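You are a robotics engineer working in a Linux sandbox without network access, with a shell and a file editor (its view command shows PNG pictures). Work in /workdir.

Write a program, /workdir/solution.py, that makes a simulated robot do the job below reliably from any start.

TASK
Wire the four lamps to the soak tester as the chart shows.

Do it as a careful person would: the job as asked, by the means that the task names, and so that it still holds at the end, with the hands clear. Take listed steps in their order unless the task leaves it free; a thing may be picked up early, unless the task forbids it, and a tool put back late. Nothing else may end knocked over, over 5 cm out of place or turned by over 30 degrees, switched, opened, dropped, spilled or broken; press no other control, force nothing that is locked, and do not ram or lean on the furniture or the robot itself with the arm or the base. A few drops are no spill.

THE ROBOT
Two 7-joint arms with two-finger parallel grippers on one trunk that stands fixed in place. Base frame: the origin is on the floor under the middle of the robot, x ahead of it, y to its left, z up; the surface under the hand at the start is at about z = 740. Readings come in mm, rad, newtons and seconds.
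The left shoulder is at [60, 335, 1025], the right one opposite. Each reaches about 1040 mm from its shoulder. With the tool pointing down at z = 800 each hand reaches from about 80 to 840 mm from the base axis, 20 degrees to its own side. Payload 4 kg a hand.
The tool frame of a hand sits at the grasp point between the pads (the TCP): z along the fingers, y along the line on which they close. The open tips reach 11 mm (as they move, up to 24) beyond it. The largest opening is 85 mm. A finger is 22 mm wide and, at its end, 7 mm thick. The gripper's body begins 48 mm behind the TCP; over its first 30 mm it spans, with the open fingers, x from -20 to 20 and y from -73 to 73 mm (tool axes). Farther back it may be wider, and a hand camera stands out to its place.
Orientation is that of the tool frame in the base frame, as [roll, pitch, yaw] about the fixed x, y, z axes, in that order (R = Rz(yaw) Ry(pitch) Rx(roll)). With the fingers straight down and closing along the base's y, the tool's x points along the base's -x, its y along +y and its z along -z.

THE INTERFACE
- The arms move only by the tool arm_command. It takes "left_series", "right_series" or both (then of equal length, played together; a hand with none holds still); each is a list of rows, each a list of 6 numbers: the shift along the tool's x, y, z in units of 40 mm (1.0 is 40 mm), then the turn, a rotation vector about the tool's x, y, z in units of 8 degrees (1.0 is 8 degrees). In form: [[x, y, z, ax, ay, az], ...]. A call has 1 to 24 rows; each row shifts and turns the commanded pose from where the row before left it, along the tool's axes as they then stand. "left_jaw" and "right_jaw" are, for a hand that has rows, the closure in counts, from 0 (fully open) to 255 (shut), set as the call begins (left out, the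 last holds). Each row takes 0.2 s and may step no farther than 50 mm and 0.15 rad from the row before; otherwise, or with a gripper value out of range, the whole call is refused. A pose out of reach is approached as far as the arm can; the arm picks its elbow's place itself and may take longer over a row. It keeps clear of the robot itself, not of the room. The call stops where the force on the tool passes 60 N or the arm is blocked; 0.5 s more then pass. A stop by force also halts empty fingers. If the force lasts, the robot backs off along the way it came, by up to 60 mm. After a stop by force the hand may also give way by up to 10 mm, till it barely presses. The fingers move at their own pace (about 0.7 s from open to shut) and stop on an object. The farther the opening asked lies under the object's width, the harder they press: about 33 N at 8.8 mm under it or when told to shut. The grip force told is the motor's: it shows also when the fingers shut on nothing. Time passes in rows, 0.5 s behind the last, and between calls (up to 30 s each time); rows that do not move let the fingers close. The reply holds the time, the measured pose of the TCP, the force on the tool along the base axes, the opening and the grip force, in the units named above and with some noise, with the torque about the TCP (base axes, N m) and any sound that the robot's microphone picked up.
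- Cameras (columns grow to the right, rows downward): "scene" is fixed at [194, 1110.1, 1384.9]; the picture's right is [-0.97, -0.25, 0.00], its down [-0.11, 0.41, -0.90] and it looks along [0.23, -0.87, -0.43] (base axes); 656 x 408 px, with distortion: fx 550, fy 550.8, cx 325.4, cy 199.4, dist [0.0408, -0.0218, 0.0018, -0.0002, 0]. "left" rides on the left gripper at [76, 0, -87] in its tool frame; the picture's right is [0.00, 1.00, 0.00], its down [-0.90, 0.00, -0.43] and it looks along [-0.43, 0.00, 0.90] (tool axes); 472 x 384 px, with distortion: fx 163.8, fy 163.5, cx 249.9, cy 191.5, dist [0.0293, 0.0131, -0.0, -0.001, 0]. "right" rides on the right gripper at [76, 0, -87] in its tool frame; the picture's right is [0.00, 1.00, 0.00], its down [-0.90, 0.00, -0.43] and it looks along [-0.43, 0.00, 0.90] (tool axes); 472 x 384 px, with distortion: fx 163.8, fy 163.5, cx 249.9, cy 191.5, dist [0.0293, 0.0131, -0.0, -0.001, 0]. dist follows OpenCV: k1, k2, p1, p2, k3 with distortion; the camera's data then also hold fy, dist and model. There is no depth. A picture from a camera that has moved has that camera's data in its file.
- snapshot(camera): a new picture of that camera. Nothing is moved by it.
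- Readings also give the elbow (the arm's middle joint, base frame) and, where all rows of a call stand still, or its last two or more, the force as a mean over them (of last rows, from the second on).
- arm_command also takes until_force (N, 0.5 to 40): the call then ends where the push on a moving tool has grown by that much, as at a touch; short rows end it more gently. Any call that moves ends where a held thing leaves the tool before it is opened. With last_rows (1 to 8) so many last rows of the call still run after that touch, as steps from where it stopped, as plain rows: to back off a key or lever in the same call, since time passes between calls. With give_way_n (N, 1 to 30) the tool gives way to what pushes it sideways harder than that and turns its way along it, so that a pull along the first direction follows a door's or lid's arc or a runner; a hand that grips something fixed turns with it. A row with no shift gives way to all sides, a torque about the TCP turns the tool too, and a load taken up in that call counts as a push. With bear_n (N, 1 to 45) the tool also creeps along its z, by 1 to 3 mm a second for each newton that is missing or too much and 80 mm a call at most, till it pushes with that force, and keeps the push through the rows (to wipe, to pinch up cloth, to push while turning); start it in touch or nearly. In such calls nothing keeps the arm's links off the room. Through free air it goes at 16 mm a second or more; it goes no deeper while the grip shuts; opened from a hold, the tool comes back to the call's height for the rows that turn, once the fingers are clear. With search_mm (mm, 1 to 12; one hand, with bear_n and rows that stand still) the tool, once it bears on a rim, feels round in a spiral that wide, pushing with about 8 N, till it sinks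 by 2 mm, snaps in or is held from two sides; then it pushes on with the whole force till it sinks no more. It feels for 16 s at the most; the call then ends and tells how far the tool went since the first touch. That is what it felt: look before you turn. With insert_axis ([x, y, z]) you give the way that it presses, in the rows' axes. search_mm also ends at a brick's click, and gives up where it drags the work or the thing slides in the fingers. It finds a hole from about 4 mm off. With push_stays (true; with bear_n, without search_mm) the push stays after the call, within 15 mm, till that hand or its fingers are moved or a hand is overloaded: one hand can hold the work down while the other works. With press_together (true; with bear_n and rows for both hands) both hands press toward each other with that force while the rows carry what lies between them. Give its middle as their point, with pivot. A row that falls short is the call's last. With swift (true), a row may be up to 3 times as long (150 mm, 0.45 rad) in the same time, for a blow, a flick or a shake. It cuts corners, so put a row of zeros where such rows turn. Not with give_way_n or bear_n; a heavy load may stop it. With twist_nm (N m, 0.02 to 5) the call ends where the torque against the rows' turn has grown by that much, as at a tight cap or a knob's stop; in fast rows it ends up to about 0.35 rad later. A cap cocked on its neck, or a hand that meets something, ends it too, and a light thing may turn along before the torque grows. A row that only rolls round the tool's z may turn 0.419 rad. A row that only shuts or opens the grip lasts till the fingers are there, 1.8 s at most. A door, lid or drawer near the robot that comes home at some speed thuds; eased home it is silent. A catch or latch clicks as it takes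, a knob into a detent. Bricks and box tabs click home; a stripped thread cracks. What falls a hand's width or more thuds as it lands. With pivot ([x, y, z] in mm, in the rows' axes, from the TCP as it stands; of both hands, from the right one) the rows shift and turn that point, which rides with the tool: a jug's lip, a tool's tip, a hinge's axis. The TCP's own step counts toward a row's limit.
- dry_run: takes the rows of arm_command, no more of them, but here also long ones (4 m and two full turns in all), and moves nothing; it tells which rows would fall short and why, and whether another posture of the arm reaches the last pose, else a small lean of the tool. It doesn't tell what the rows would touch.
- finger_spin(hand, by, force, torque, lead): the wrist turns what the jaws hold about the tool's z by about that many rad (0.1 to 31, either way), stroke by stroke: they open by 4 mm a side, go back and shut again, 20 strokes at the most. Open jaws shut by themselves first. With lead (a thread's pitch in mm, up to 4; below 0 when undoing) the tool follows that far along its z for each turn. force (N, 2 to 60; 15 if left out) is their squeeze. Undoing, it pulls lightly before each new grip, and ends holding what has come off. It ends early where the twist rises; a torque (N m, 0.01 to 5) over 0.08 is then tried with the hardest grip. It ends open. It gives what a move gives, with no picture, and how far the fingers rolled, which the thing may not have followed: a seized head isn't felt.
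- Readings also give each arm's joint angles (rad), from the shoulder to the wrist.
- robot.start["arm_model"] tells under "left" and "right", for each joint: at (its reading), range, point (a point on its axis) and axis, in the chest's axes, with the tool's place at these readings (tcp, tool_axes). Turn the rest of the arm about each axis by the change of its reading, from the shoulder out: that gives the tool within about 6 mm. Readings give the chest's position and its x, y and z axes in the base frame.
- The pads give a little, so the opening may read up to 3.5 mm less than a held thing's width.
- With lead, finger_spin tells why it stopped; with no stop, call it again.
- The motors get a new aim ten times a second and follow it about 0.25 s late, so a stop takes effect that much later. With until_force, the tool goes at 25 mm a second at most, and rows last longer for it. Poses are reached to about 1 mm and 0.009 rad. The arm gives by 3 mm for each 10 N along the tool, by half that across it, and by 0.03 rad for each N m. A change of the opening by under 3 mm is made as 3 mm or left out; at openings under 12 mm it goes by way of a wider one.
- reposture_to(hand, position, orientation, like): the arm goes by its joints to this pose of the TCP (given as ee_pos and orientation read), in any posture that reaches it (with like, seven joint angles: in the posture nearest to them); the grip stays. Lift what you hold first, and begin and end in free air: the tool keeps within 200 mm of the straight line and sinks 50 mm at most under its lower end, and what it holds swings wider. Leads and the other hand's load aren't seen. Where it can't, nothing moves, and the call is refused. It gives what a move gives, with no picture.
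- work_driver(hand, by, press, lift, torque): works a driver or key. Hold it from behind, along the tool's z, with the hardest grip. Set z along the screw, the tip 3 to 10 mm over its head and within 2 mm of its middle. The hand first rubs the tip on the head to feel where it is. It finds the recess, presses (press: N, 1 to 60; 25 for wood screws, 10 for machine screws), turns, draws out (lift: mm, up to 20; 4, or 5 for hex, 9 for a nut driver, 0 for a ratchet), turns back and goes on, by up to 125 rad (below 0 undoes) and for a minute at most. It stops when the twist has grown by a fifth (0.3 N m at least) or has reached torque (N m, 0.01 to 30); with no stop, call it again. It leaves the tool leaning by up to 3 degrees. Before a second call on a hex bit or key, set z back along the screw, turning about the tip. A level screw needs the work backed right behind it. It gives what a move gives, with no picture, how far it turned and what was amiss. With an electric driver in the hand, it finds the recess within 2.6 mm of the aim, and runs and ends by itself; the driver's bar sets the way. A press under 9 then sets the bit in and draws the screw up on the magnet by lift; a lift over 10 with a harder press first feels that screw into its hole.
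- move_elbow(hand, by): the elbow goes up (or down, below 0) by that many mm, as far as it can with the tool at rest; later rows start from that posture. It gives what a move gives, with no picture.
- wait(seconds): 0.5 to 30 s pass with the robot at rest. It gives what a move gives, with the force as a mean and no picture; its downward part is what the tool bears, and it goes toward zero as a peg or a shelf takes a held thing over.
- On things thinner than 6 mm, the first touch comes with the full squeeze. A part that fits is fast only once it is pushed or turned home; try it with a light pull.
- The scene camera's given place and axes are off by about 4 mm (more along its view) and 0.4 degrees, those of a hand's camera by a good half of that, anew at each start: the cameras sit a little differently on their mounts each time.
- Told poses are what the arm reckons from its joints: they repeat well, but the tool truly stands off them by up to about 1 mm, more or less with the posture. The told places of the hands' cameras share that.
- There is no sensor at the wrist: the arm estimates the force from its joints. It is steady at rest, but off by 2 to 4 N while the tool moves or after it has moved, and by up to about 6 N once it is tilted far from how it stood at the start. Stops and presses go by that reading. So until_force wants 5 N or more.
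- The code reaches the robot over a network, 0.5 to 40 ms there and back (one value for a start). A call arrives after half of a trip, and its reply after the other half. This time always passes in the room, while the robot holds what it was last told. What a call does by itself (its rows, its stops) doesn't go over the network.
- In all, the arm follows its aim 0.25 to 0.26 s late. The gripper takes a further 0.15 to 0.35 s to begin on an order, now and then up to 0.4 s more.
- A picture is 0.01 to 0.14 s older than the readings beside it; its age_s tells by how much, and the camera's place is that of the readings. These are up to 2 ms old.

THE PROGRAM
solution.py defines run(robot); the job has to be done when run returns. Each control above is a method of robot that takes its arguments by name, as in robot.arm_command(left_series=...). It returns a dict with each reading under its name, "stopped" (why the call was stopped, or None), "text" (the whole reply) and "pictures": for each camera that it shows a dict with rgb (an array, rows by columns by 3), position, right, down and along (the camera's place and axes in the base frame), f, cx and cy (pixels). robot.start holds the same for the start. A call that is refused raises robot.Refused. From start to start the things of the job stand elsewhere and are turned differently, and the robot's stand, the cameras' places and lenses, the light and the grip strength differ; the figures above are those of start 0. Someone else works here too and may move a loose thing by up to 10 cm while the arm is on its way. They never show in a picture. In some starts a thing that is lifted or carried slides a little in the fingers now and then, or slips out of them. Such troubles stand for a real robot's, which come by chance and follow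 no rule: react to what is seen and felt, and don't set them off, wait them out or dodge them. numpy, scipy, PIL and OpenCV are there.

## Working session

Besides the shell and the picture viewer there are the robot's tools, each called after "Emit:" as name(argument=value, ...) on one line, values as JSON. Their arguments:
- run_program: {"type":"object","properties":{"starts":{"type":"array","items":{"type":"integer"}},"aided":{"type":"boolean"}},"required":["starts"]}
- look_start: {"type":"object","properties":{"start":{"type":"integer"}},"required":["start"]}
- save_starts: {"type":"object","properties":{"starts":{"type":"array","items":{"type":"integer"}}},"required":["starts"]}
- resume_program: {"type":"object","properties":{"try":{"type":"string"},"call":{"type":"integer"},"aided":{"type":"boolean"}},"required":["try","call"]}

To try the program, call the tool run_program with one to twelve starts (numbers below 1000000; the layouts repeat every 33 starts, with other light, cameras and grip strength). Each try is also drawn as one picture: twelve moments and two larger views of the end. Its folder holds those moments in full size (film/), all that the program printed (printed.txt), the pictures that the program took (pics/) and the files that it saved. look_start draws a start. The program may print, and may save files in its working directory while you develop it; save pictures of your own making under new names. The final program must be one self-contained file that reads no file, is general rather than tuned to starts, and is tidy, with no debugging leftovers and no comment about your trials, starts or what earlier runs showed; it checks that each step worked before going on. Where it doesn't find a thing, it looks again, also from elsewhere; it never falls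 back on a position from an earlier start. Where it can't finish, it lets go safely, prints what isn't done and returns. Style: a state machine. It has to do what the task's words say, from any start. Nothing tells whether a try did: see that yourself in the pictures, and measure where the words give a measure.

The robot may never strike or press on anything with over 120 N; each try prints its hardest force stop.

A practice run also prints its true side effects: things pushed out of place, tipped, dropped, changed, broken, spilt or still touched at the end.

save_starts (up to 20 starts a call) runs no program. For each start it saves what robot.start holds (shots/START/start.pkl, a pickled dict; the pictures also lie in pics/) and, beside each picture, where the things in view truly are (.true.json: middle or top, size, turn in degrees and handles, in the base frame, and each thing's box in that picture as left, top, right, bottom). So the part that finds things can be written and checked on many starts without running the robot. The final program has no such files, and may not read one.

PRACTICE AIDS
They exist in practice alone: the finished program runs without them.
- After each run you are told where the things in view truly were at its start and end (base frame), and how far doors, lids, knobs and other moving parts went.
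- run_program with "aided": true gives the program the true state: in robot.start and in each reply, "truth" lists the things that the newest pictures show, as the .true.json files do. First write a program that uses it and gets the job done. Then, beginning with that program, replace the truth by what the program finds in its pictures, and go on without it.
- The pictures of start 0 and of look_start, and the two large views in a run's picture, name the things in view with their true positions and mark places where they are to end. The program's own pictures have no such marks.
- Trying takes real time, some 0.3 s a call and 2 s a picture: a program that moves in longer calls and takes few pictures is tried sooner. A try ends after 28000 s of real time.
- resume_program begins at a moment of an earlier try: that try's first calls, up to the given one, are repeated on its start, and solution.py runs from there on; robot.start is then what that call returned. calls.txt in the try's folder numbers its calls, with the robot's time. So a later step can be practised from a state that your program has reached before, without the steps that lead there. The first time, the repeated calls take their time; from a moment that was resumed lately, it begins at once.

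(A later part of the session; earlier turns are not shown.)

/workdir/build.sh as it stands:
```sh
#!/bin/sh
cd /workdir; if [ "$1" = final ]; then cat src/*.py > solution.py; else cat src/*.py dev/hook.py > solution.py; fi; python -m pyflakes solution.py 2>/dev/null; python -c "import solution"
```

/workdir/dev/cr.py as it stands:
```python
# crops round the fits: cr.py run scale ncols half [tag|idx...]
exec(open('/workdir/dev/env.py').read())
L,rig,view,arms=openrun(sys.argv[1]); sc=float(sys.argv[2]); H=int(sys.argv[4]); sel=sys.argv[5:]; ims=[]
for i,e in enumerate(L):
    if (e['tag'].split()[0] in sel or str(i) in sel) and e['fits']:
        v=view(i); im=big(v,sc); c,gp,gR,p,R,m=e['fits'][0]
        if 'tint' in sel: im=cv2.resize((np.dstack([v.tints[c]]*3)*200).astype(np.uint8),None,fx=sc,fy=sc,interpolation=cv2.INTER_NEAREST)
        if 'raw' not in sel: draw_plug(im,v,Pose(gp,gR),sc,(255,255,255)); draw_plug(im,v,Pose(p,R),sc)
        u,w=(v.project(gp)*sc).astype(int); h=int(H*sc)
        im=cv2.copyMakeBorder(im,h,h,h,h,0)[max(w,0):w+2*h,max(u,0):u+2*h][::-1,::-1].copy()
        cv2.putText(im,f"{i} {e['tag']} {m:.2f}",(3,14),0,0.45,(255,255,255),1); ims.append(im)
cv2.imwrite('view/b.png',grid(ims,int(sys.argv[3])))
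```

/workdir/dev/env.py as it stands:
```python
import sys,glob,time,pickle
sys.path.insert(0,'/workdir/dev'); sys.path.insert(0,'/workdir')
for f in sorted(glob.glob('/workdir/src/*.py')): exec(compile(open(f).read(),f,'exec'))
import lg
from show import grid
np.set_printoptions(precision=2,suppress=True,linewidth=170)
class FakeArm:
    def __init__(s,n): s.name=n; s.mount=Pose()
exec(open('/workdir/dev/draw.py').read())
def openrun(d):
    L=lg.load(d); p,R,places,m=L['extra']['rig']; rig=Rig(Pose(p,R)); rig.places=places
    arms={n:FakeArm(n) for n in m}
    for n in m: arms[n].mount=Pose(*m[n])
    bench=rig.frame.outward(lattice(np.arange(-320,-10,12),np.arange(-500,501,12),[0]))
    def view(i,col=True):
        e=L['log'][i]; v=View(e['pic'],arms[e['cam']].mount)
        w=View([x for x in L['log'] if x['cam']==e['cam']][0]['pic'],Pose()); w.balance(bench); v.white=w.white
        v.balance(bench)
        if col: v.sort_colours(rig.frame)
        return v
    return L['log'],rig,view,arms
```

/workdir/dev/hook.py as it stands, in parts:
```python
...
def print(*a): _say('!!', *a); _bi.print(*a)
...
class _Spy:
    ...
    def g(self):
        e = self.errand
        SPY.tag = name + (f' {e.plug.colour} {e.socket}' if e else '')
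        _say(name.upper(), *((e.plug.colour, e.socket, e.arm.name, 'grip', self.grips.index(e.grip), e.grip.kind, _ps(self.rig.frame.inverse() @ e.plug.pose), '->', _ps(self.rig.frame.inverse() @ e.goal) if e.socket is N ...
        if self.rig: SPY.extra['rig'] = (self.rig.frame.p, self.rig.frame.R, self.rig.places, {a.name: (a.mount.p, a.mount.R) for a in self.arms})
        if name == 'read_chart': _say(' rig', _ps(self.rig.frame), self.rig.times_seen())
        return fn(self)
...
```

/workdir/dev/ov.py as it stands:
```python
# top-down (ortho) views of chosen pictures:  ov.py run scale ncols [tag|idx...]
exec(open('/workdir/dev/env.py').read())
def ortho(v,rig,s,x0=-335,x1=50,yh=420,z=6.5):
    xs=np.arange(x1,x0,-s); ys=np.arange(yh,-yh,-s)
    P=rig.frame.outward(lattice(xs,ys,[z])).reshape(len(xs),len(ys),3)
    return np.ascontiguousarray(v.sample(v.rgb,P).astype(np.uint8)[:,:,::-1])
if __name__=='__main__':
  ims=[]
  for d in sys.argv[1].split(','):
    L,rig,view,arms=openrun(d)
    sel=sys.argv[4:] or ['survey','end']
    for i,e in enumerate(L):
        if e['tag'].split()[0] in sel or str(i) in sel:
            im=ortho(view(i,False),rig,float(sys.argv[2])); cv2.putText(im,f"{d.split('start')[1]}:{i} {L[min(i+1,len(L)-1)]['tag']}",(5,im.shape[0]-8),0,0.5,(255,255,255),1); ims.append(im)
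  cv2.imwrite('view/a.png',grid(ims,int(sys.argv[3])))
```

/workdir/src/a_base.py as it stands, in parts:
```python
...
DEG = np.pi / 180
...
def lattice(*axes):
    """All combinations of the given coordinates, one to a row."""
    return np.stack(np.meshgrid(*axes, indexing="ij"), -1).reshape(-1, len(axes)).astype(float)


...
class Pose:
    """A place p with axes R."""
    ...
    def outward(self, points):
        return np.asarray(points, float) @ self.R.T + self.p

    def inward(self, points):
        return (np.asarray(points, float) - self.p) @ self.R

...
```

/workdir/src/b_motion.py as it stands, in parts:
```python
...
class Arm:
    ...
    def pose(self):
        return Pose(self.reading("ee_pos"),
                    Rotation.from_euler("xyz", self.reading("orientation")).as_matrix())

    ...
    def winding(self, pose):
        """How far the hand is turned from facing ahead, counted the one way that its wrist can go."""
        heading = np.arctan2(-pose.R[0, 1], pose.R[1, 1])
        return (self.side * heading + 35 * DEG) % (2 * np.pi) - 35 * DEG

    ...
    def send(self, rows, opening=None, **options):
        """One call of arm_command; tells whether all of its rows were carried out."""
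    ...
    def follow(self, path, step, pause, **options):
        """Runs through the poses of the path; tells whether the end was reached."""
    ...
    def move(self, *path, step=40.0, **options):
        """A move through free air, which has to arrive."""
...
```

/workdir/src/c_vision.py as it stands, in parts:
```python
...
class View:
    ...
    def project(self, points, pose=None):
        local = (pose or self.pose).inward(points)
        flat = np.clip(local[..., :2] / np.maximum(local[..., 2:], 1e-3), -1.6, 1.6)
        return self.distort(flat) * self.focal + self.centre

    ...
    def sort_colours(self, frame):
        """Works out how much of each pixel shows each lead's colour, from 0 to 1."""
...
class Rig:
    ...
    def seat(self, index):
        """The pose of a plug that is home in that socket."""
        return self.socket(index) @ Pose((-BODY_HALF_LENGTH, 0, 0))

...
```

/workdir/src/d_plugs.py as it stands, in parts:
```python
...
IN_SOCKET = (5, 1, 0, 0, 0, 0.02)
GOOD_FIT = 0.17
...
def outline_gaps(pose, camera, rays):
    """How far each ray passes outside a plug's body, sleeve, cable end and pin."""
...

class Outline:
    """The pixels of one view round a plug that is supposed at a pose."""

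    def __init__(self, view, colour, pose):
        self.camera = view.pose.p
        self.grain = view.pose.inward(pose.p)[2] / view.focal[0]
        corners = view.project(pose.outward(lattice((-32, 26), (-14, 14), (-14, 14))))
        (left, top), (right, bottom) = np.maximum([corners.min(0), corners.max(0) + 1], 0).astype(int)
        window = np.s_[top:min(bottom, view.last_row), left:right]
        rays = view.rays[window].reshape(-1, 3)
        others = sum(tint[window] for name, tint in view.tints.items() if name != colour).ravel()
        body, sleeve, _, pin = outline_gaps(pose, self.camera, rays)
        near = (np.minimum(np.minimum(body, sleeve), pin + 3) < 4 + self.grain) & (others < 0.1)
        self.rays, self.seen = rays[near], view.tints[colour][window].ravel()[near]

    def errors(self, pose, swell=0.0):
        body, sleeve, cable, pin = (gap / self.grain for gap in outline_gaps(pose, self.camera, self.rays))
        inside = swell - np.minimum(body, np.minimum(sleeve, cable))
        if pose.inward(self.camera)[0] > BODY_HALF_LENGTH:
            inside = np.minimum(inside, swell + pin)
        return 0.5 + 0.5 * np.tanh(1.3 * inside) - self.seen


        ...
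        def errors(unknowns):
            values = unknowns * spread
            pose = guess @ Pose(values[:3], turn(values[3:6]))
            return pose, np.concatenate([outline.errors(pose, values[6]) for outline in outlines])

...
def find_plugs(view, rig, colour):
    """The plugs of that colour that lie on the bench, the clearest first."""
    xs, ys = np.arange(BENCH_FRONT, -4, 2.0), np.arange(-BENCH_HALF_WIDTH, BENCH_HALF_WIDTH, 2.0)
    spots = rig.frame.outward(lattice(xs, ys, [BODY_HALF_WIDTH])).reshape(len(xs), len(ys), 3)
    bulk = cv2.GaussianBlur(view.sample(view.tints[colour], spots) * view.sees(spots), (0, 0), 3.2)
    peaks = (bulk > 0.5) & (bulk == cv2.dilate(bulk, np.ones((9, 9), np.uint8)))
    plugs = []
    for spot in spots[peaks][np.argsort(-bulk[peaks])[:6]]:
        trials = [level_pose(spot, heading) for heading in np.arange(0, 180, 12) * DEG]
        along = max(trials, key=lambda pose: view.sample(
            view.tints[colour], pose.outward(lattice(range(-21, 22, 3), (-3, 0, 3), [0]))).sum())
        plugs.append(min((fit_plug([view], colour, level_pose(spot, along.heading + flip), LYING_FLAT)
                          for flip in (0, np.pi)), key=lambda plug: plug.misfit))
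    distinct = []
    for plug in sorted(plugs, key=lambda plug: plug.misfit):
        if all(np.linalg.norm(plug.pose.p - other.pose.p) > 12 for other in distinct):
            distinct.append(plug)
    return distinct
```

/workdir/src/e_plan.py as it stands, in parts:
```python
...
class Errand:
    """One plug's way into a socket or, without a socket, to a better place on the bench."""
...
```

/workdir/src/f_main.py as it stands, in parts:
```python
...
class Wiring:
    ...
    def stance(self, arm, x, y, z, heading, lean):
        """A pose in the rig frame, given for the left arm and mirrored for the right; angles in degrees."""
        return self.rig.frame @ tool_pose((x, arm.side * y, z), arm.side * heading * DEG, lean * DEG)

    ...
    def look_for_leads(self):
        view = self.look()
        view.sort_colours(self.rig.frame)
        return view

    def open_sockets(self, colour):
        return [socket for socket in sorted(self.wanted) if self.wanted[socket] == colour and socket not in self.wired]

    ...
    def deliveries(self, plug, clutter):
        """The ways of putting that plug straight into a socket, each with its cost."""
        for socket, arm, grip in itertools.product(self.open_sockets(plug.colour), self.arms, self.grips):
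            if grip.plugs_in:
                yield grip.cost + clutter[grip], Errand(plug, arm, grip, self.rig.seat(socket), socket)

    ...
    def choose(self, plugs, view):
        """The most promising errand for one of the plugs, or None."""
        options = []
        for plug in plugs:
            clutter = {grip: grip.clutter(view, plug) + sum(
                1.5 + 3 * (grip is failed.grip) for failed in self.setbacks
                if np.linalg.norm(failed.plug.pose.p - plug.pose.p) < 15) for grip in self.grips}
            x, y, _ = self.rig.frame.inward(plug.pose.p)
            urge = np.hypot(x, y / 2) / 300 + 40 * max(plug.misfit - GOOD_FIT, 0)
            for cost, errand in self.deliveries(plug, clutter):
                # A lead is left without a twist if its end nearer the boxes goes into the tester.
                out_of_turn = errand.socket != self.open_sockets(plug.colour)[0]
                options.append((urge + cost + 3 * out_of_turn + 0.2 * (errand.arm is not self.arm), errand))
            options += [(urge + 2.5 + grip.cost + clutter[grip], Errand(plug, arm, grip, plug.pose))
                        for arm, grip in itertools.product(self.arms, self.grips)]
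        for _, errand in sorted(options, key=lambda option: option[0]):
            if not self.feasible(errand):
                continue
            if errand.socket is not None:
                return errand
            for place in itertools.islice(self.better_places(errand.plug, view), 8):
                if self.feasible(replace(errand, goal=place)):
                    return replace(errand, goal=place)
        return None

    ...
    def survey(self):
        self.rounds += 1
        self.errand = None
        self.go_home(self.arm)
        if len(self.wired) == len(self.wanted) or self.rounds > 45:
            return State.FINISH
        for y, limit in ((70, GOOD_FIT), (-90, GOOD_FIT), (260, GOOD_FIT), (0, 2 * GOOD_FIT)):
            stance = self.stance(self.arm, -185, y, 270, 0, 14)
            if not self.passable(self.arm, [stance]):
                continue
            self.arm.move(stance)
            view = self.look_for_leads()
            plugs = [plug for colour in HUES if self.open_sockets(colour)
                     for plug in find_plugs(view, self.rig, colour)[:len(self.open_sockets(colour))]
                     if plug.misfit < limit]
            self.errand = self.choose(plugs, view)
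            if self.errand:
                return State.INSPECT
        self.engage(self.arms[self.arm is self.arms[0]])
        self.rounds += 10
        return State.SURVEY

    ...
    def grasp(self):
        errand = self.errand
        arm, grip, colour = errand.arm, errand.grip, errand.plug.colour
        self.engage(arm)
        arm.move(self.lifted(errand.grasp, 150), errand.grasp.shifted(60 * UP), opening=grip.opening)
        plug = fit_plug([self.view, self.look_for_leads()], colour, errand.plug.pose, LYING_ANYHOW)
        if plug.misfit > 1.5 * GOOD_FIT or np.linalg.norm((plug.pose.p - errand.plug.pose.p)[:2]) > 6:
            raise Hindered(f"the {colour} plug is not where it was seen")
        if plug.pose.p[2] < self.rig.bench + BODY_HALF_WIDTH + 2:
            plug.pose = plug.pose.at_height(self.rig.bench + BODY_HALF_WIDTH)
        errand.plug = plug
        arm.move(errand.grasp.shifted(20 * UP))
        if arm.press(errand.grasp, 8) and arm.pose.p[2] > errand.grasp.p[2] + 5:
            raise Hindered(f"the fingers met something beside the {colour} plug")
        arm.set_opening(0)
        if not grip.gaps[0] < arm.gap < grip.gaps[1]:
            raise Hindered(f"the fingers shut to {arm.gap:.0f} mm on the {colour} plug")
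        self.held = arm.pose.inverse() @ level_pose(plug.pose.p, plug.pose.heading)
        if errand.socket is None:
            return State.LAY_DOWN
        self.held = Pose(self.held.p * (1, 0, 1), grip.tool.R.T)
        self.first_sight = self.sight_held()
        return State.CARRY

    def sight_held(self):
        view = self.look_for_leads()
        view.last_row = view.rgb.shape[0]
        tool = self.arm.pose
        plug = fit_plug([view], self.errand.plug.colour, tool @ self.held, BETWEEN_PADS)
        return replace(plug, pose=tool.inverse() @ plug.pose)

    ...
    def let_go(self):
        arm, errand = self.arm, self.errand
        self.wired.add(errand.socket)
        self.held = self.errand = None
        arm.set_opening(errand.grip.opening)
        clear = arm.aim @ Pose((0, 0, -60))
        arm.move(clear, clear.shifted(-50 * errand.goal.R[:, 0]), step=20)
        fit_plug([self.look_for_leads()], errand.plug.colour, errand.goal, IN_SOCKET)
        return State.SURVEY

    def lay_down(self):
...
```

View /workdir/view/a.png

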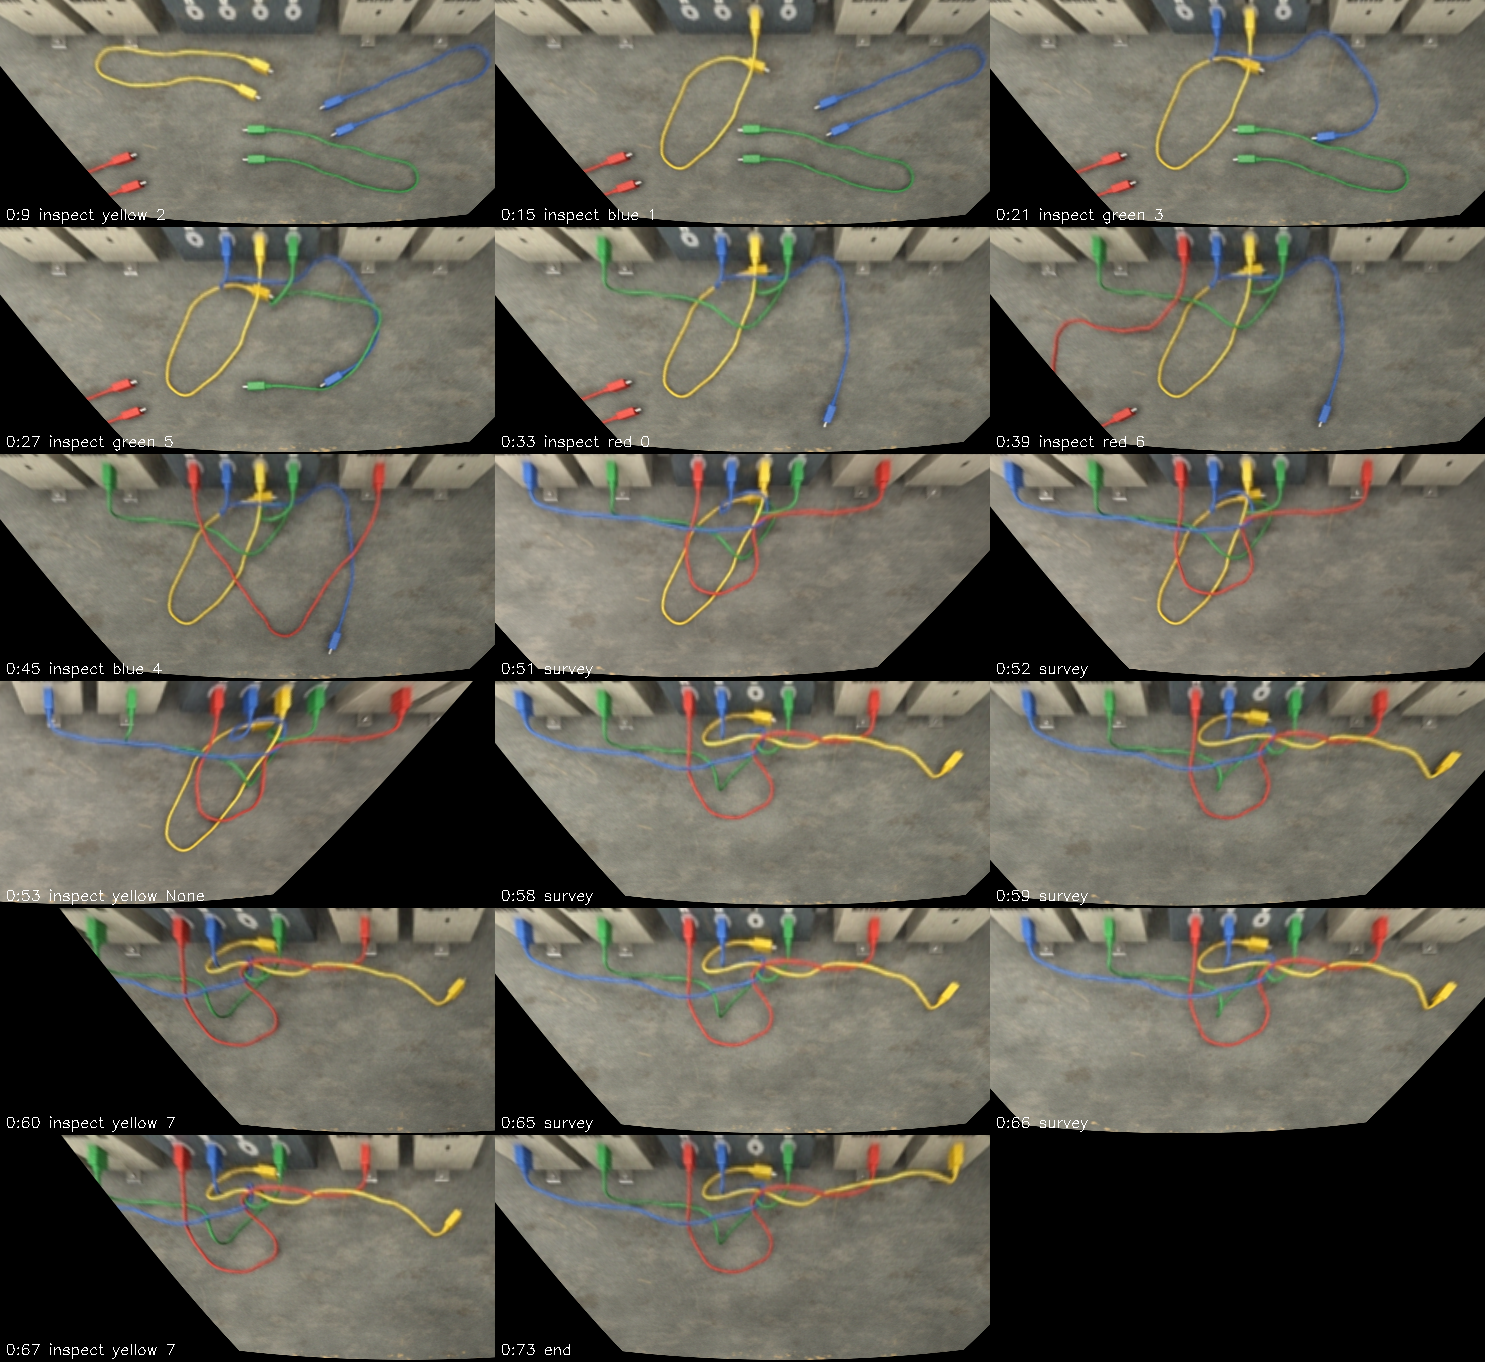

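View /workdir/view/b.png

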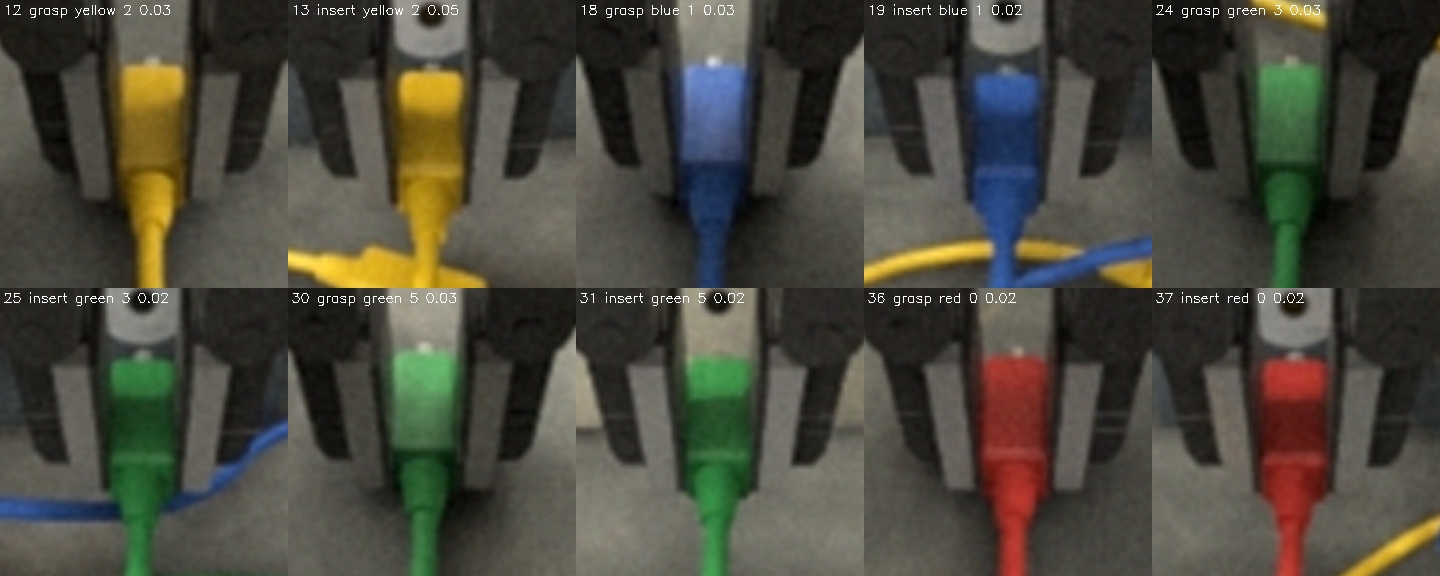

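```bash
cd /workdir && python - <<'E'
s=open('src/d_plugs.py').read()
old=s[s.index('class Outline:'):s.index('    def errors(self, pose, swell')]
new='''def window_round(view, pose):
    """The part of a picture in which a plug at that pose appears."""
    corners = view.project(pose.outward(lattice((-32, 26), (-14, 14), (-14, 14))))
    (left, top), (right, bottom) = np.maximum([corners.min(0), corners.max(0) + 1], 0).astype(int)
    return np.s_[top:min(bottom, view.last_row), left:right]


def set_aside(view, colour, pose):
    """Takes a plug that is in its socket out of its colour's map, lest it pass for a loose one."""
    window = window_round(view, pose)
    tint = view.tints[colour][window]
    gaps = np.minimum.reduce(outline_gaps(pose, view.pose.p, view.rays[window].reshape(-1, 3)))
    own = tint * (gaps < 3.5).reshape(tint.shape)
    view.tints.setdefault("seated", np.zeros_like(view.tints[colour]))[window] += own
    tint -= own


class Outline:
    """The pixels of one view round a plug that is supposed at a pose."""

    def __init__(self, view, colour, pose):
        self.camera = view.pose.p
        self.grain = view.pose.inward(pose.p)[2] / view.focal[0]
        window = window_round(view, pose)
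        rays = view.rays[window].reshape(-1, 3)
        others = sum(tint[window] for name, tint in view.tints.items() if name != colour).ravel()
        body, sleeve, _, pin = outline_gaps(pose, self.camera, rays)
        near = (np.minimum(np.minimum(body, sleeve), pin + 3) < 4 + self.grain) & (others < 0.1)
        self.rays, self.seen = rays[near], view.tints[colour][window].ravel()[near]

'''
s=s.replace(old,new)
s=s.replace("        if all(np.linalg.norm(plug.pose.p - other.pose.p) > 12 for other in distinct):","        if rig.frame.inward(plug.pose.p)[0] < -2 and all(np.linalg.norm(plug.pose.p - other.pose.p) > 12 for other in distinct):")
open('src/d_plugs.py','w').write(s)

s=open('src/f_main.py').read()
s=s.replace('''        view.sort_colours(self.rig.frame)
        return view
''','''        view.sort_colours(self.rig.frame)
        for socket in self.wired:
            set_aside(view, self.wanted[socket], self.rig.seat(socket))
        return view
''')
old=s[s.index("            clutter = {grip: grip.clutter"):s.index("        for _, errand in sorted(options")]
new='''            failed = [errand.grip for errand in self.setbacks if np.linalg.norm(errand.plug.pose.p - plug.pose.p) < 15]
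            clutter = {grip: grip.clutter(view, plug) + 3 * failed.count(grip) for grip in self.grips}
            # The plugs nearest the tester go first: the wired leads come to lie there.
            x, y, _ = self.rig.frame.inward(plug.pose.p)
            delay = np.hypot(x, y / 4) / 6 + 8 * max(len(failed) - 1, 0) + 100 * max(plug.misfit - GOOD_FIT, 0)
            for cost, errand in self.deliveries(plug, clutter):
                arm = errand.arm
                twist = abs(arm.winding(errand.grasp) - arm.winding(errand.goal @ errand.grip.tool))
                out_of_turn = errand.socket != self.open_sockets(plug.colour)[0]
                options.append((delay + cost + 3 * out_of_turn + 0.2 * (arm is not self.arm) + 4 * (twist > 190 * DEG),
                                errand))
            options += [(delay + 2.5 + grip.cost + clutter[grip] + 0.2 * (arm is not self.arm), Errand(plug, arm, grip, plug.pose))
                        for arm, grip in itertools.product(self.arms, self.grips)]
'''
s=s.replace(old,new)
s=s.replace("BODY_HALF_WIDTH + 2:","BODY_HALF_WIDTH + 4:")
s=s.replace("        self.first_sight = self.sight_held()\n","        arm.send([arm.STILL])\n        self.first_sight = self.sight_held()\n")
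s=s.replace('''        self.wired.add(errand.socket)
        self.held = self.errand = None
        arm.set_opening''','''        self.held = self.errand = None
        arm.follow([Pose(arm.pose.p, arm.aim.R)], 8, 0)
        arm.set_opening''')
s=s.replace('''errand.goal, IN_SOCKET)
''','''errand.goal, IN_SOCKET)
        self.wired.add(errand.socket)
''')
s=s.replace("            self.arm.move(stance)\n            view","            if np.linalg.norm(stance.p - self.arm.aim.p) > 5:\n                self.arm.move(stance)\n            view")
open('src/f_main.py','w').write(s)
E
./build.sh
```

```text
(no output)
```

Emit:
run_program(starts=[1,2,4,10,19,21], aided=true)

```text
start 1: the program ran to its end; ended at 310 s after 216 calls; force stops 0; side effects: none; picture: runs/012_start1/film.png
truly, at the start (base frame, mm): red lead middle [300.0, 196.0, 739.0]; red plug middle [344.0, 44.0, 746.0], turned -137.0 degrees; red plug middle [390.0, 65.0, 746.0], turned -160.0 degrees; blue lead middle [564.0, -239.0, 742.0]; blue plug middle [534.0, -83.0, 746.0], turned -104.0 degrees; blue plug middle [584.0, -81.0, 746.0], turned -140.0 degrees; yellow lead middle [488.0, 322.0, 742.0]; yellow plug middle [501.0, 164.0, 746.0], turned -140.0 degrees; yellow plug middle [550.0, 177.0, 746.0], turned -6.0 degrees; green lead middle [457.0, -136.0, 742.0]; green plug middle [446.0, 23.0, 746.0], turned -43.0 degrees; green plug middle [496.0, 18.0, 746.0], turned -20.0 degrees
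truly, at the end (base frame, mm): red lead middle [473.0, -29.0, 757.0]; red plug middle [612.0, -175.0, 782.0], turned -142.0 degrees; red plug middle [612.0, 105.0, 782.0], turned 163.0 degrees; blue lead middle [538.0, 148.0, 767.0]; blue plug middle [612.0, 55.0, 782.0], turned 67.0 degrees; blue plug middle [611.0, 358.0, 782.0], turned 86.0 degrees; yellow lead middle [544.0, -72.0, 772.0]; yellow plug middle [612.0, -299.0, 782.0], turned -144.0 degrees; yellow plug middle [612.0, 5.0, 782.0], turned -149.0 degrees; green lead middle [473.0, 93.0, 756.0]; green plug middle [612.0, 235.0, 782.0], turned -4.0 degrees; green plug middle [612.0, -45.0, 782.0], turned 57.0 degrees
wired 8 rounds 10 t 310.2

start 2: the program ran to its end; ended at 418 s after 278 calls; force stops 0; side effects: none; picture: runs/012_start2/film.png
truly, at the start (base frame, mm): red lead middle [332.0, 169.0, 742.0]; red plug middle [320.0, 11.0, 746.0], turned -110.0 degrees; red plug middle [370.0, 15.0, 746.0], turned -162.0 degrees; blue lead middle [494.0, -220.0, 744.0]; blue plug middle [532.0, -67.0, 746.0], turned 104.0 degrees; blue plug middle [578.0, -85.0, 746.0], turned 146.0 degrees; yellow lead middle [461.0, 164.0, 742.0]; yellow plug middle [461.0, 6.0, 746.0], turned -145.0 degrees; yellow plug middle [510.0, 14.0, 746.0], turned -11.0 degrees; green lead middle [431.0, -287.0, 742.0]; green plug middle [433.0, -127.0, 746.0], turned 70.0 degrees; green plug middle [470.0, -137.0, 746.0], turned -62.0 degrees
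truly, at the end (base frame, mm): red lead middle [474.0, -120.0, 755.0]; red plug middle [611.0, -275.0, 781.0], turned -175.0 degrees; red plug middle [612.0, 5.0, 782.0], turned -166.0 degrees; blue lead middle [479.0, 104.0, 756.0]; blue plug middle [612.0, 260.0, 782.0], turned 58.0 degrees; blue plug middle [612.0, -45.0, 783.0], turned 174.0 degrees; yellow lead middle [527.0, 17.0, 759.0]; yellow plug middle [499.0, -144.0, 747.0], turned -67.0 degrees; yellow plug middle [610.0, -93.0, 782.0], turned -122.0 degrees; green lead middle [474.0, -10.0, 755.0]; green plug middle [612.0, 135.0, 782.0], turned -92.0 degrees; green plug middle [611.0, -145.0, 781.0], turned 3.0 degrees
INSERT: the green plug stopped 19 mm short of home
wired 8 rounds 14 t 418.4

start 4: the program ran to its end; ended at 433 s after 272 calls; force stops 0; side effects: none; picture: runs/012_start4/film.png
truly, at the start (base frame, mm): red lead middle [487.0, 114.0, 742.0]; red plug middle [481.0, -45.0, 746.0], turned -108.0 degrees; red plug middle [530.0, -39.0, 746.0], turned -160.0 degrees; blue lead middle [665.0, -376.0, 742.0]; blue plug middle [612.0, -227.0, 746.0], turned -96.0 degrees; blue plug middle [661.0, -217.0, 746.0], turned -131.0 degrees; yellow lead middle [585.0, 139.0, 742.0]; yellow plug middle [618.0, -16.0, 746.0], turned -133.0 degrees; yellow plug middle [665.0, 2.0, 746.0], turned 1.0 degrees; green lead middle [539.0, -320.0, 742.0]; green plug middle [488.0, -170.0, 746.0], turned -29.0 degrees; green plug middle [538.0, -161.0, 746.0], turned -5.0 degrees
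truly, at the end (base frame, mm): red lead middle [592.0, -131.0, 757.0]; red plug middle [712.0, 5.0, 782.0], turned -127.0 degrees; red plug middle [712.0, -275.0, 782.0], turned 171.0 degrees; blue lead middle [634.0, 40.0, 764.0]; blue plug middle [712.0, 260.0, 782.0], turned -72.0 degrees; blue plug middle [711.0, -45.0, 782.0], turned 142.0 degrees; yellow lead middle [538.0, -78.0, 749.0]; yellow plug middle [545.0, -259.0, 746.0], turned 164.0 degrees; yellow plug middle [711.0, -96.0, 781.0], turned -171.0 degrees; green lead middle [574.0, -14.0, 757.0]; green plug middle [712.0, 135.0, 782.0], turned 3.0 degrees; green plug middle [712.0, -145.0, 782.0], turned -22.0 degrees
GRASP: the fingers met something beside the red plug
wired 8 rounds 14 t 432.7

start 10: the program ran to its end; ended at 388 s after 253 calls; force stops 1, the hardest at 60 N; side effects: none; picture: runs/012_start10/film.png
truly, at the start (base frame, mm): red lead middle [444.0, 231.0, 742.0]; red plug middle [463.0, 99.0, 746.0], turned 23.0 degrees; red plug middle [512.0, 88.0, 746.0], turned 153.0 degrees; blue lead middle [556.0, -232.0, 743.0]; blue plug middle [600.0, -77.0, 746.0], turned -20.0 degrees; blue plug middle [644.0, -104.0, 746.0], turned -33.0 degrees; yellow lead middle [496.0, 328.0, 742.0]; yellow plug middle [481.0, 170.0, 746.0], turned 70.0 degrees; yellow plug middle [531.0, 173.0, 746.0], turned 1.0 degrees; green lead middle [498.0, -294.0, 743.0]; green plug middle [437.0, -151.0, 746.0], turned 24.0 degrees; green plug middle [479.0, -135.0, 746.0], turned -85.0 degrees
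truly, at the end (base frame, mm): red lead middle [529.0, -9.0, 759.0]; red plug middle [662.0, -125.0, 782.0], turned 173.0 degrees; red plug middle [662.0, 155.0, 782.0], turned -174.0 degrees; blue lead middle [557.0, 253.0, 757.0]; blue plug middle [662.0, 105.0, 782.0], turned 14.0 degrees; blue plug middle [662.0, 410.0, 782.0], turned -175.0 degrees; yellow lead middle [536.0, -71.0, 758.0]; yellow plug middle [662.0, -250.0, 782.0], turned 1.0 degrees; yellow plug middle [662.0, 55.0, 782.0], turned 177.0 degrees; green lead middle [524.0, 140.0, 756.0]; green plug middle [662.0, 285.0, 782.0], turned 35.0 degrees; green plug middle [662.0, 5.0, 782.0], turned 104.0 degrees
GRASP: the left arm did not arrive: stopped in row 3 (left hand): the force on the tool passed its limit at 60 N (the readings are from after the stop); the commanded pose is now the measured one
SURVEY: the left arm did not arrive: stopped in row 3 (left hand): the held thing left the tool; the commanded pose is now the measured one
wired 8 rounds 14 t 387.5

start 19: the program ran to its end; ended at 290 s after 203 calls; force stops 0; side effects: none; picture: runs/012_start19/film.png
truly, at the start (base frame, mm): red lead middle [425.0, 304.0, 742.0]; red plug middle [335.0, 173.0, 746.0], turned -140.0 degrees; red plug middle [380.0, 151.0, 746.0], turned 168.0 degrees; blue lead middle [494.0, -232.0, 744.0]; blue plug middle [568.0, -91.0, 747.0], turned -125.0 degrees; blue plug middle [609.0, -123.0, 747.0], turned -127.0 degrees; yellow lead middle [501.0, 274.0, 742.0]; yellow plug middle [455.0, 122.0, 746.0], turned -162.0 degrees; yellow plug middle [504.0, 115.0, 746.0], turned -28.0 degrees; green lead middle [519.0, -112.0, 743.0]; green plug middle [463.0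, 37.0, 746.0], turned 171.0 degrees; green plug middle [512.0, 47.0, 746.0], turned -164.0 degrees
truly, at the end (base frame, mm): red lead middle [473.0, -31.0, 756.0]; red plug middle [611.0, -175.0, 780.0], turned 179.0 degrees; red plug middle [612.0, 105.0, 782.0], turned 161.0 degrees; blue lead middle [500.0, 187.0, 760.0]; blue plug middle [611.0, 54.0, 782.0], turned 1.0 degrees; blue plug middle [612.0, 360.0, 782.0], turned -35.0 degrees; yellow lead middle [505.0, -100.0, 756.0]; yellow plug middle [612.0, -300.0, 782.0], turned 179.0 degrees; yellow plug middle [612.0, 5.0, 782.0], turned -159.0 degrees; green lead middle [489.0, 118.0, 757.0]; green plug middle [612.0, 235.0, 781.0], turned 6.0 degrees; green plug middle [612.0, -45.0, 782.0], turned -19.0 degrees
wired 8 rounds 9 t 290.2

start 21: the program ran to its end; ended at 477 s after 307 calls; force stops 0; side effects: none; picture: runs/012_start21/film.png
truly, at the start (base frame, mm): red lead middle [486.0, 100.0, 742.0]; red plug middle [483.0, -59.0, 746.0], turned -106.0 degrees; red plug middle [532.0, -52.0, 746.0], turned -159.0 degrees; blue lead middle [666.0, -328.0, 742.0]; blue plug middle [655.0, -185.0, 746.0], turned 145.0 degrees; blue plug middle [703.0, -170.0, 746.0], turned 84.0 degrees; yellow lead middle [588.0, 181.0, 742.0]; yellow plug middle [616.0, 25.0, 746.0], turned -135.0 degrees; yellow plug middle [663.0, 42.0, 746.0], turned -1.0 degrees; green lead middle [385.0, -339.0, 730.0]; green plug middle [457.0, -200.0, 746.0], turned -73.0 degrees; green plug middle [497.0, -230.0, 746.0], turned -50.0 degrees
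truly, at the end (base frame, mm): red lead middle [573.0, -133.0, 758.0]; red plug middle [712.0, -275.0, 782.0], turned 85.0 degrees; red plug middle [712.0, 5.0, 782.0], turned -132.0 degrees; blue lead middle [604.0, 105.0, 757.0]; blue plug middle [712.0, -45.0, 782.0], turned 154.0 degrees; blue plug middle [712.0, 260.0, 782.0], turned 97.0 degrees; yellow lead middle [577.0, -243.0, 757.0]; yellow plug middle [712.0, -400.0, 782.0], turned 93.0 degrees; yellow plug middle [712.0, -95.0, 782.0], turned 19.0 degrees; green lead middle [573.0, -8.0, 756.0]; green plug middle [712.0, 135.0, 782.0], turned 69.0 degrees; green plug middle [712.0, -145.0, 782.0], turned 67.0 degrees
GRASP: the fingers met something beside the yellow plug
GRASP: the fingers shut to 13 mm on the blue plug
INSPECT: the blue plug is not where it was seen
INSPECT: the blue plug is not where it was seen
GRASP: the fingers met something beside the blue plug
GRASP: the fingers met something beside the blue plug
GRASP: the fingers met something beside the blue plug
wired 8 rounds 20 t 476.8
```

```bash
cd /workdir && cat > dev/sm.py <<'E'
import sys,re
for d in sys.argv[1:]:
    print('==',d); cur=''; st=''
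    for l in open(d+'/log.txt'):
        l=l.rstrip()
        if re.match('[A-Z]',l): st=l.split()[0]
        m=re.match(r'GRASP (\w+) (\w+) (\w+) grip (\d+) (\w+) \[(\S+) (\S+) \S+\]\[\S+ \S+ (\S+)\] -> ?(?:\[(\S+) (\S+) \S+\]\[\S+ \S+ (\S+)\])?',l)
        if m:
            print(cur); g=m.groups(); cur=f'{g[0][0]}>{g[1][0]} {g[2][0].upper()}{g[3]} ({float(g[5]):.0f},{float(g[6]):.0f},{float(g[7]):.0f})'+(f'->({float(g[8]):.0f},{float(g[9]):.0f},{float(g[10]):.0f})' if g[8] else '')
        m=re.search(r'#(\d+) pic (\d+)',l)
        if m and st=='GRASP' and '#' not in cur: cur+=f' #{m[1]}/p{m[2]}'
        m=re.search(r'truth (\[.*\]) tilt (\d+)',l)
        if m and st in('INSERT',): cur+=f' T{m[1]}{m[2]}'
        m=re.search(r'heard: (.*)',l)
        if m: cur+=f' {st[:3] if st!="INSERT" else ""}:{m[1][:12]}'
        if l.startswith('!!'): cur+=' '+l[:100]
    print(cur)
E
python dev/sm.py runs/012_start{2,4,10,21}; python dev/ov.py runs/012_start2,runs/012_start4 2.3 4
```

```text
== runs/012_start2

b>N R8 (-48,-15,68)->(-120,0,68) #31/p11
y>2 R0 (-116,84,-81) #43/p14 T[-0.9 -0.1 0.5]90 :snap
g>3 L3 (-156,-67,80) #66/p20 T[1.5 0.7 0.9]92 :snap
b>1 L3 (-122,2,74) #86/p26 T[0.6 0.1 0.9]91 :snap
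g>N L8 (-196,-53,66)->(-260,-70,66) #106/p32
y>7 R0 (-232,-10,-94) #121/p35 T[-0.9 -0.2 0.7]90 :snap
r>0 R0 (-257,86,-84) #141/p41 T[-0.8 -0.9 1.2]90 :snap
b>N R8 (-82,27,30)->(-120,70,30) #161/p47
b>4 L0 (-120,74,42) #176/p50 T[1.9 0.2 0.6]90 :snap
g>5 L0 (-210,-117,60) #204/p56 CAR:pop T[15.5 -0.7 -3.6]83 !! INSERT: the green plug stopped 19 mm short of home
g>N L8 (-81,210,12)->(-120,280,12) #225/p61
g>5 L3 (-121,279,48) #239/p64 T[2.9 -0.3 0.5]90 :snap
r>6 R0 (-307,81,-84) #262/p70 T[-1.5 0.1 1.0]90 :snap !! wired 8 rounds 14 t 418.4
== runs/012_start4

y>2 L11 (-61,73,-69) #34/p11 T[-0.1 -0.3 0.6]93 :snap
b>N R5 (-66,-147,100)->(-120,-105,100) #59/p17
y>7 R3 (-110,1,-36) #73/p20 T[-0.1 -0.2 1.6]90 :snap
b>1 R10 (-120,-107,104) #93/p26 T[0.5 0.2 3.8]80 :snap
b>N R9 (-170,-80,85)->(-260,-70,85) #114/p32
g>N R9 (-187,-93,92)->(-155,-140,52) #128/p35
g>3 R10 (-160,-126,73) #141/p38 T[1.0 -0.0 1.0]90 :snap
r>0 R3 (-191,-97,-87) #162/p44 !! GRASP: the fingers met something beside the red plug
b>4 L0 (-281,-65,132) #174/p47 T[0.6 0.2 2.2]87 :snap
r>0 R0 (-286,-6,-81) #198/p53 T[-1.2 -0.1 1.8]90 :snap
g>N R4 (-210,-113,76)->(-260,-70,76) #219/p59 LAY:pop
r>6 R0 (-191,-97,-88) #232/p62 T[-0.7 0.1 1.2]90 :snap
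g>5 L3 (-310,-14,104) #256/p68 T[1.1 0.2 1.7]90 :snap !! wired 8 rounds 14 t 432.7
== runs/012_start10

b>1 L0 (-76,-157,66) #34/p11 T[-0.0 0.5 0.3]90 :snap
b>N L8 (-10,-175,74)->(-120,-105,74) #53/p17 !! GRASP: the left arm did not arrive: stopped in row 3 (left hand): the force on the tool passed it !! SURVEY: the left arm did not arrive: stopped in row 3 (left hand): the held thing left the tool; 
b>N L18 (-9,-172,77)->(-120,-105,77) #62/p20
b>N L5 (-78,-64,106)->(-120,-35,106) #76/p23
b>4 L3 (-121,-35,128) #88/p26 T[-0.4 0.0 3.5]90 :snap | stops
y>2 L10 (-145,93,-86) #109/p32 T[-0.8 -0.6 0.8]90 :snap | stops
g>3 L0 (-172,-65,123) #130/p38 T[1.1 -0.3 -0.3]90 :snap | stops
r>0 R4 (-165,8,-104) #153/p44 T[-0.9 -0.4 1.2]91 :snap | stops
y>N L8 (-147,112,-52)->(-155,35,-52) #177/p50
y>7 R0 (-162,19,-71) #193/p53 T[-0.9 -0.4 0.0]89 :snap | stops
r>6 R0 (-188,-50,-106) #213/p59 T[-1.5 -0.2 0.7]90 :snap | stops
g>5 L0 (-268,-223,142) #236/p65 T[0.1 0.5 0.3]89 :snap | stops !! wired 8 rounds 14 t 387.5
== runs/012_start21

b>N R8 (-23,-101,107)->(-120,-35,107) #31/p11
y>2 L11 (-64,112,-71) #46/p14 T[0.0 -0.1 -0.1]90 :snap
b>N L8 (-70,-85,88)->(-120,-70,88) #66/p20
y>7 R0 (-120,-2,-40) #81/p23 !! GRASP: the fingers met something beside the yellow plug
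y>7 R1 (-120,-2,-40) #90/p26 T[-0.9 -0.5 0.5]90 :snap
b>N R8 (-122,-77,111)->(-155,0,111) #110/p32
b>N R7 (-147,3,-99)->(-120,35,-99) #122/p35 !! GRASP: the fingers shut to 13 mm on the blue plug !! INSPECT: the blue plug is not where it was seen !! INSPECT: the blue plug is not where it was seen
b>1 L0 (-147,30,99) #145/p42 !! GRASP: the fingers met something beside the blue plug
b>N L5 (-148,28,100)->(-155,70,100) #154/p45
b>1 L0 (-156,70,102) #166/p48 !! GRASP: the fingers met something beside the blue plug
b>1 L1 (-156,70,104) #175/p51 !! GRASP: the fingers met something beside the blue plug
b>1 L0 (-173,38,123) #184/p54 T[0.2 0.4 0.9]89 :snap
b>4 L0 (-171,121,125) #204/p60 T[0.7 -0.0 0.0]90 :snap
r>0 R0 (-203,-59,-89) #227/p66 T[-1.1 -1.1 0.8]90 :snap
g>3 R10 (-199,-151,43) #247/p72 T[-0.3 -1.4 0.6]90 :snap
r>6 R0 (-220,-94,-74) #268/p78 T[-1.8 -1.3 0.2]90 :snap
g>5 L0 (-272,-125,38) #291/p84 T[0.4 0.4 0.4]90 :snap !! wired 8 rounds 20 t 476.8
```

View /workdir/view/a.png

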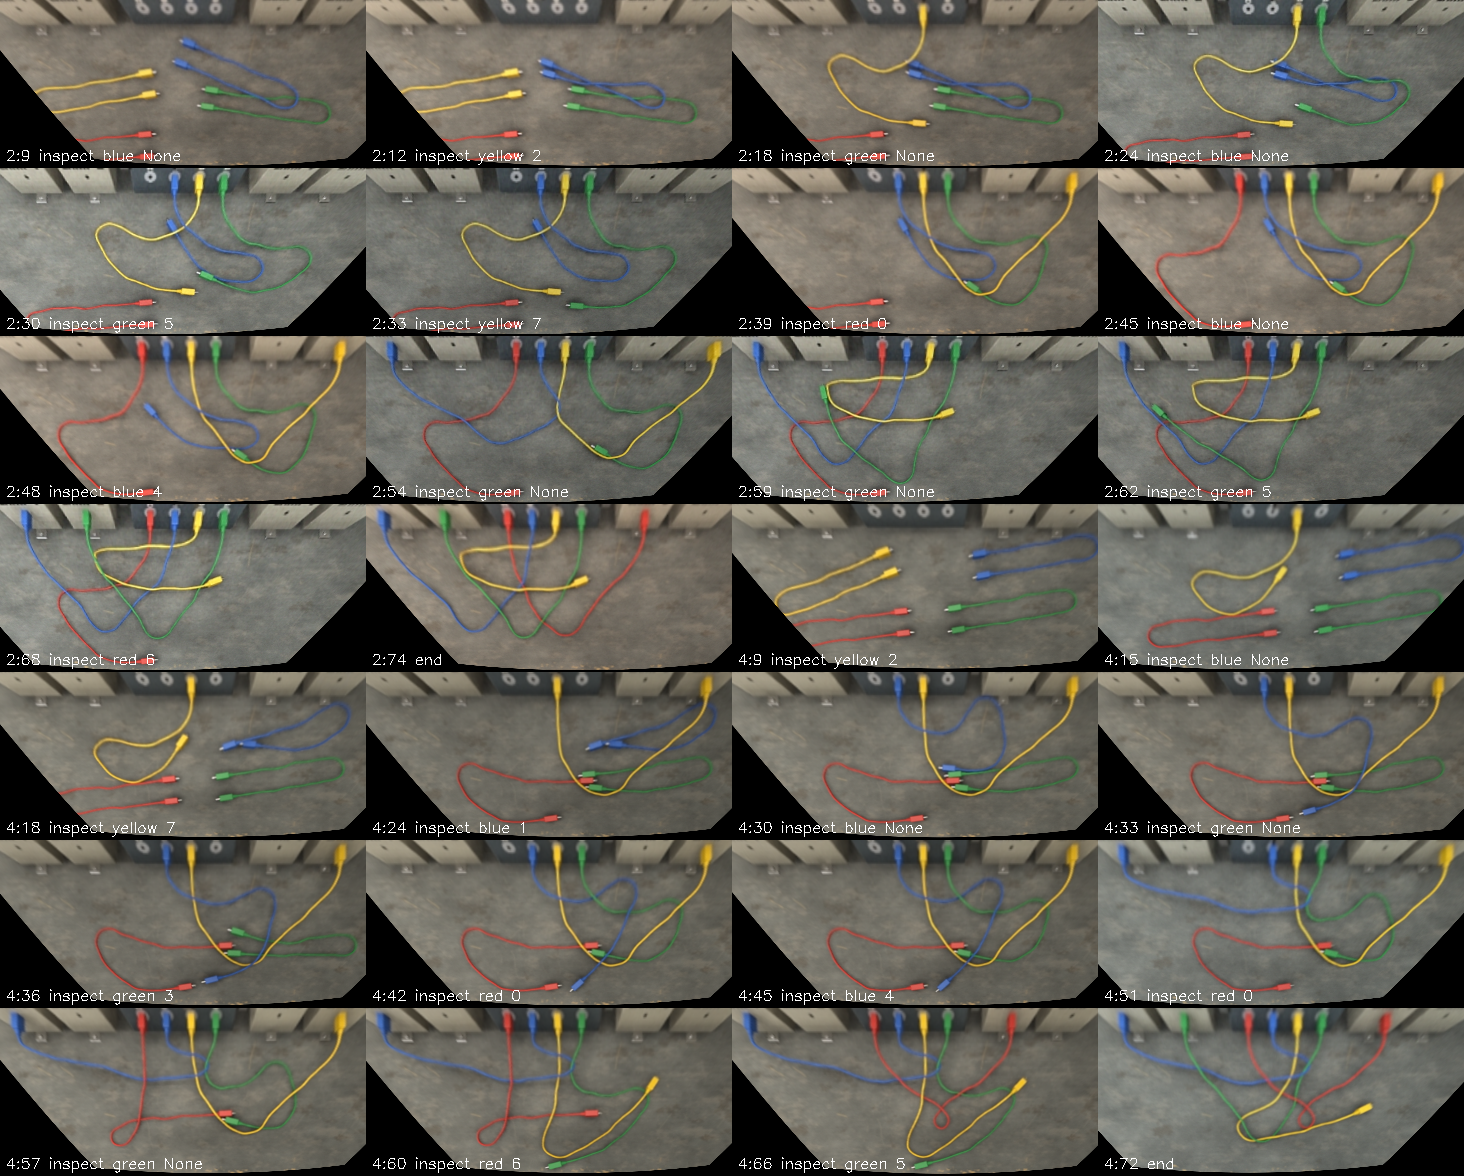

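```bash
cd /workdir && grep -B2 -A7 "#53 pic" runs/012_start10/log.txt | cut -c1-150; for r in 4 21; do grep -B3 "met something" runs/012_start$r/log.txt | grep -v -- '--\|!!' | cut -c1-130; done; python dev/cr.py runs/012_start21 3 6 42 10 11 22 23 34 35 41 42 47 48 50 51; cp view/b.png view/c.png;  python dev/cr.py runs/012_start10 3 6 42 16 17 19 20 22 23; python -c "
import cv2,numpy as np
cv2.imwrite('/workdir/view/b.png',np.vstack([cv2.imread('/workdir/view/b.png'),cv2.imread('/workdir/view/c.png')]))"
```

```text
GRASP blue None left grip 8 ends [-10.2 -175.2 6.5][0.0 0.0 73.6] -> [-120.0 -105.0 6.5][0.0 0.0 73.6]
  #52 t77 l 11 t_jaw=123 p[-20.2 -168.1 103.0] F[-5 7 17] g47.2 
  #53 pic 17 left
   fit blue 0.016 d[2.8 2.2 1.9][-18.7 -1.3 3.9] truth [3.1 1.1 0.8] tilt 90
  #54 t78 l 3  p[-15.0 -158.7 95.4] F[-6 4 4] g46.9 stops so far: 1, the hardest at 60 N | stopped in row 3 (left hand): the force on the tool passed 
!! GRASP: the left arm did not arrive: stopped in row 3 (left hand): the force on the tool passed its limit at 60 N (the readings are from after the s
RECOVER
  #55 t79 l 1 t_jaw=123 p[-14.6 -159.3 95.4] F[-6 4 5] g47.9 stops so far: 1, the hardest at 60 N
SURVEY
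  #56 t80 l 11  p[-14.6 -159.0 147.9] F[-0 -2 1] g43.6 stops so far: 1, the hardest at 60 N | stopped in row 3 (left hand): the held thing left the to
   fit red 0.034 d[-0.2 -0.1 0.2][-0.4 3.7 -0.0] truth [-1.2 -0.5 0.6] tilt 90
  #163 t266 r 2  p[-191.7 -90.8 49.5] F[-1 -1 2] g26.0 
  #164 t268 r 7 force=8 p[-191.0 -91.0 37.5] F[-3 1 4] g26.0 stopped in row 7 (right hand): the force on the tool changed by as mu
   fit yellow 0.015 d[0.1 -0.0 -1.4][-3.2 0.9 -0.1] truth [-0.2 -0.2 0.0] tilt 90
  #82 t131 r 2  p[-125.5 3.4 47.7] F[-0 0 -2] g25.5 
  #83 t133 r 7 force=8 p[-125.5 3.5 34.7] F[0 1 -0] g25.5 stopped in row 7 (right hand): the force on the tool changed by as much 
   fit blue 0.021 d[-0.1 0.1 -1.0][-0.7 7.7 -0.7] truth [-0.7 0.6 1.0] tilt 90
  #146 t239 l 3  p[-146.1 21.6 46.8] F[-0 -1 -1] g25.5 
  #147 t241 l 7 force=8 p[-145.8 22.2 38.6] F[0 -2 1] g25.5 stopped in row 6 (left hand): the force on the tool changed by as much
   fit blue 0.021 d[0.0 0.0 -0.3][0.0 0.4 -0.1] truth [0.4 -0.8 0.0] tilt 90
  #167 t273 l 2  p[-154.3 62.0 46.9] F[1 -1 0] g25.5 
  #168 t276 l 7 force=8 p[-153.0 62.3 32.2] F[-1 -1 1] g25.5 stopped in row 7 (left hand): the force on the tool changed by as muc
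   fit blue 0.020 d[-0.2 0.1 0.6][1.4 5.7 0.2] truth [0.7 -0.4 0.0] tilt 90
  #176 t289 l 2  p[-153.6 57.7 47.5] F[0 -2 1] g25.5 
  #177 t291 l 7 force=8 p[-153.3 57.3 32.6] F[1 -2 1] g25.5 stopped in row 7 (left hand): the force on the tool changed by as much
```

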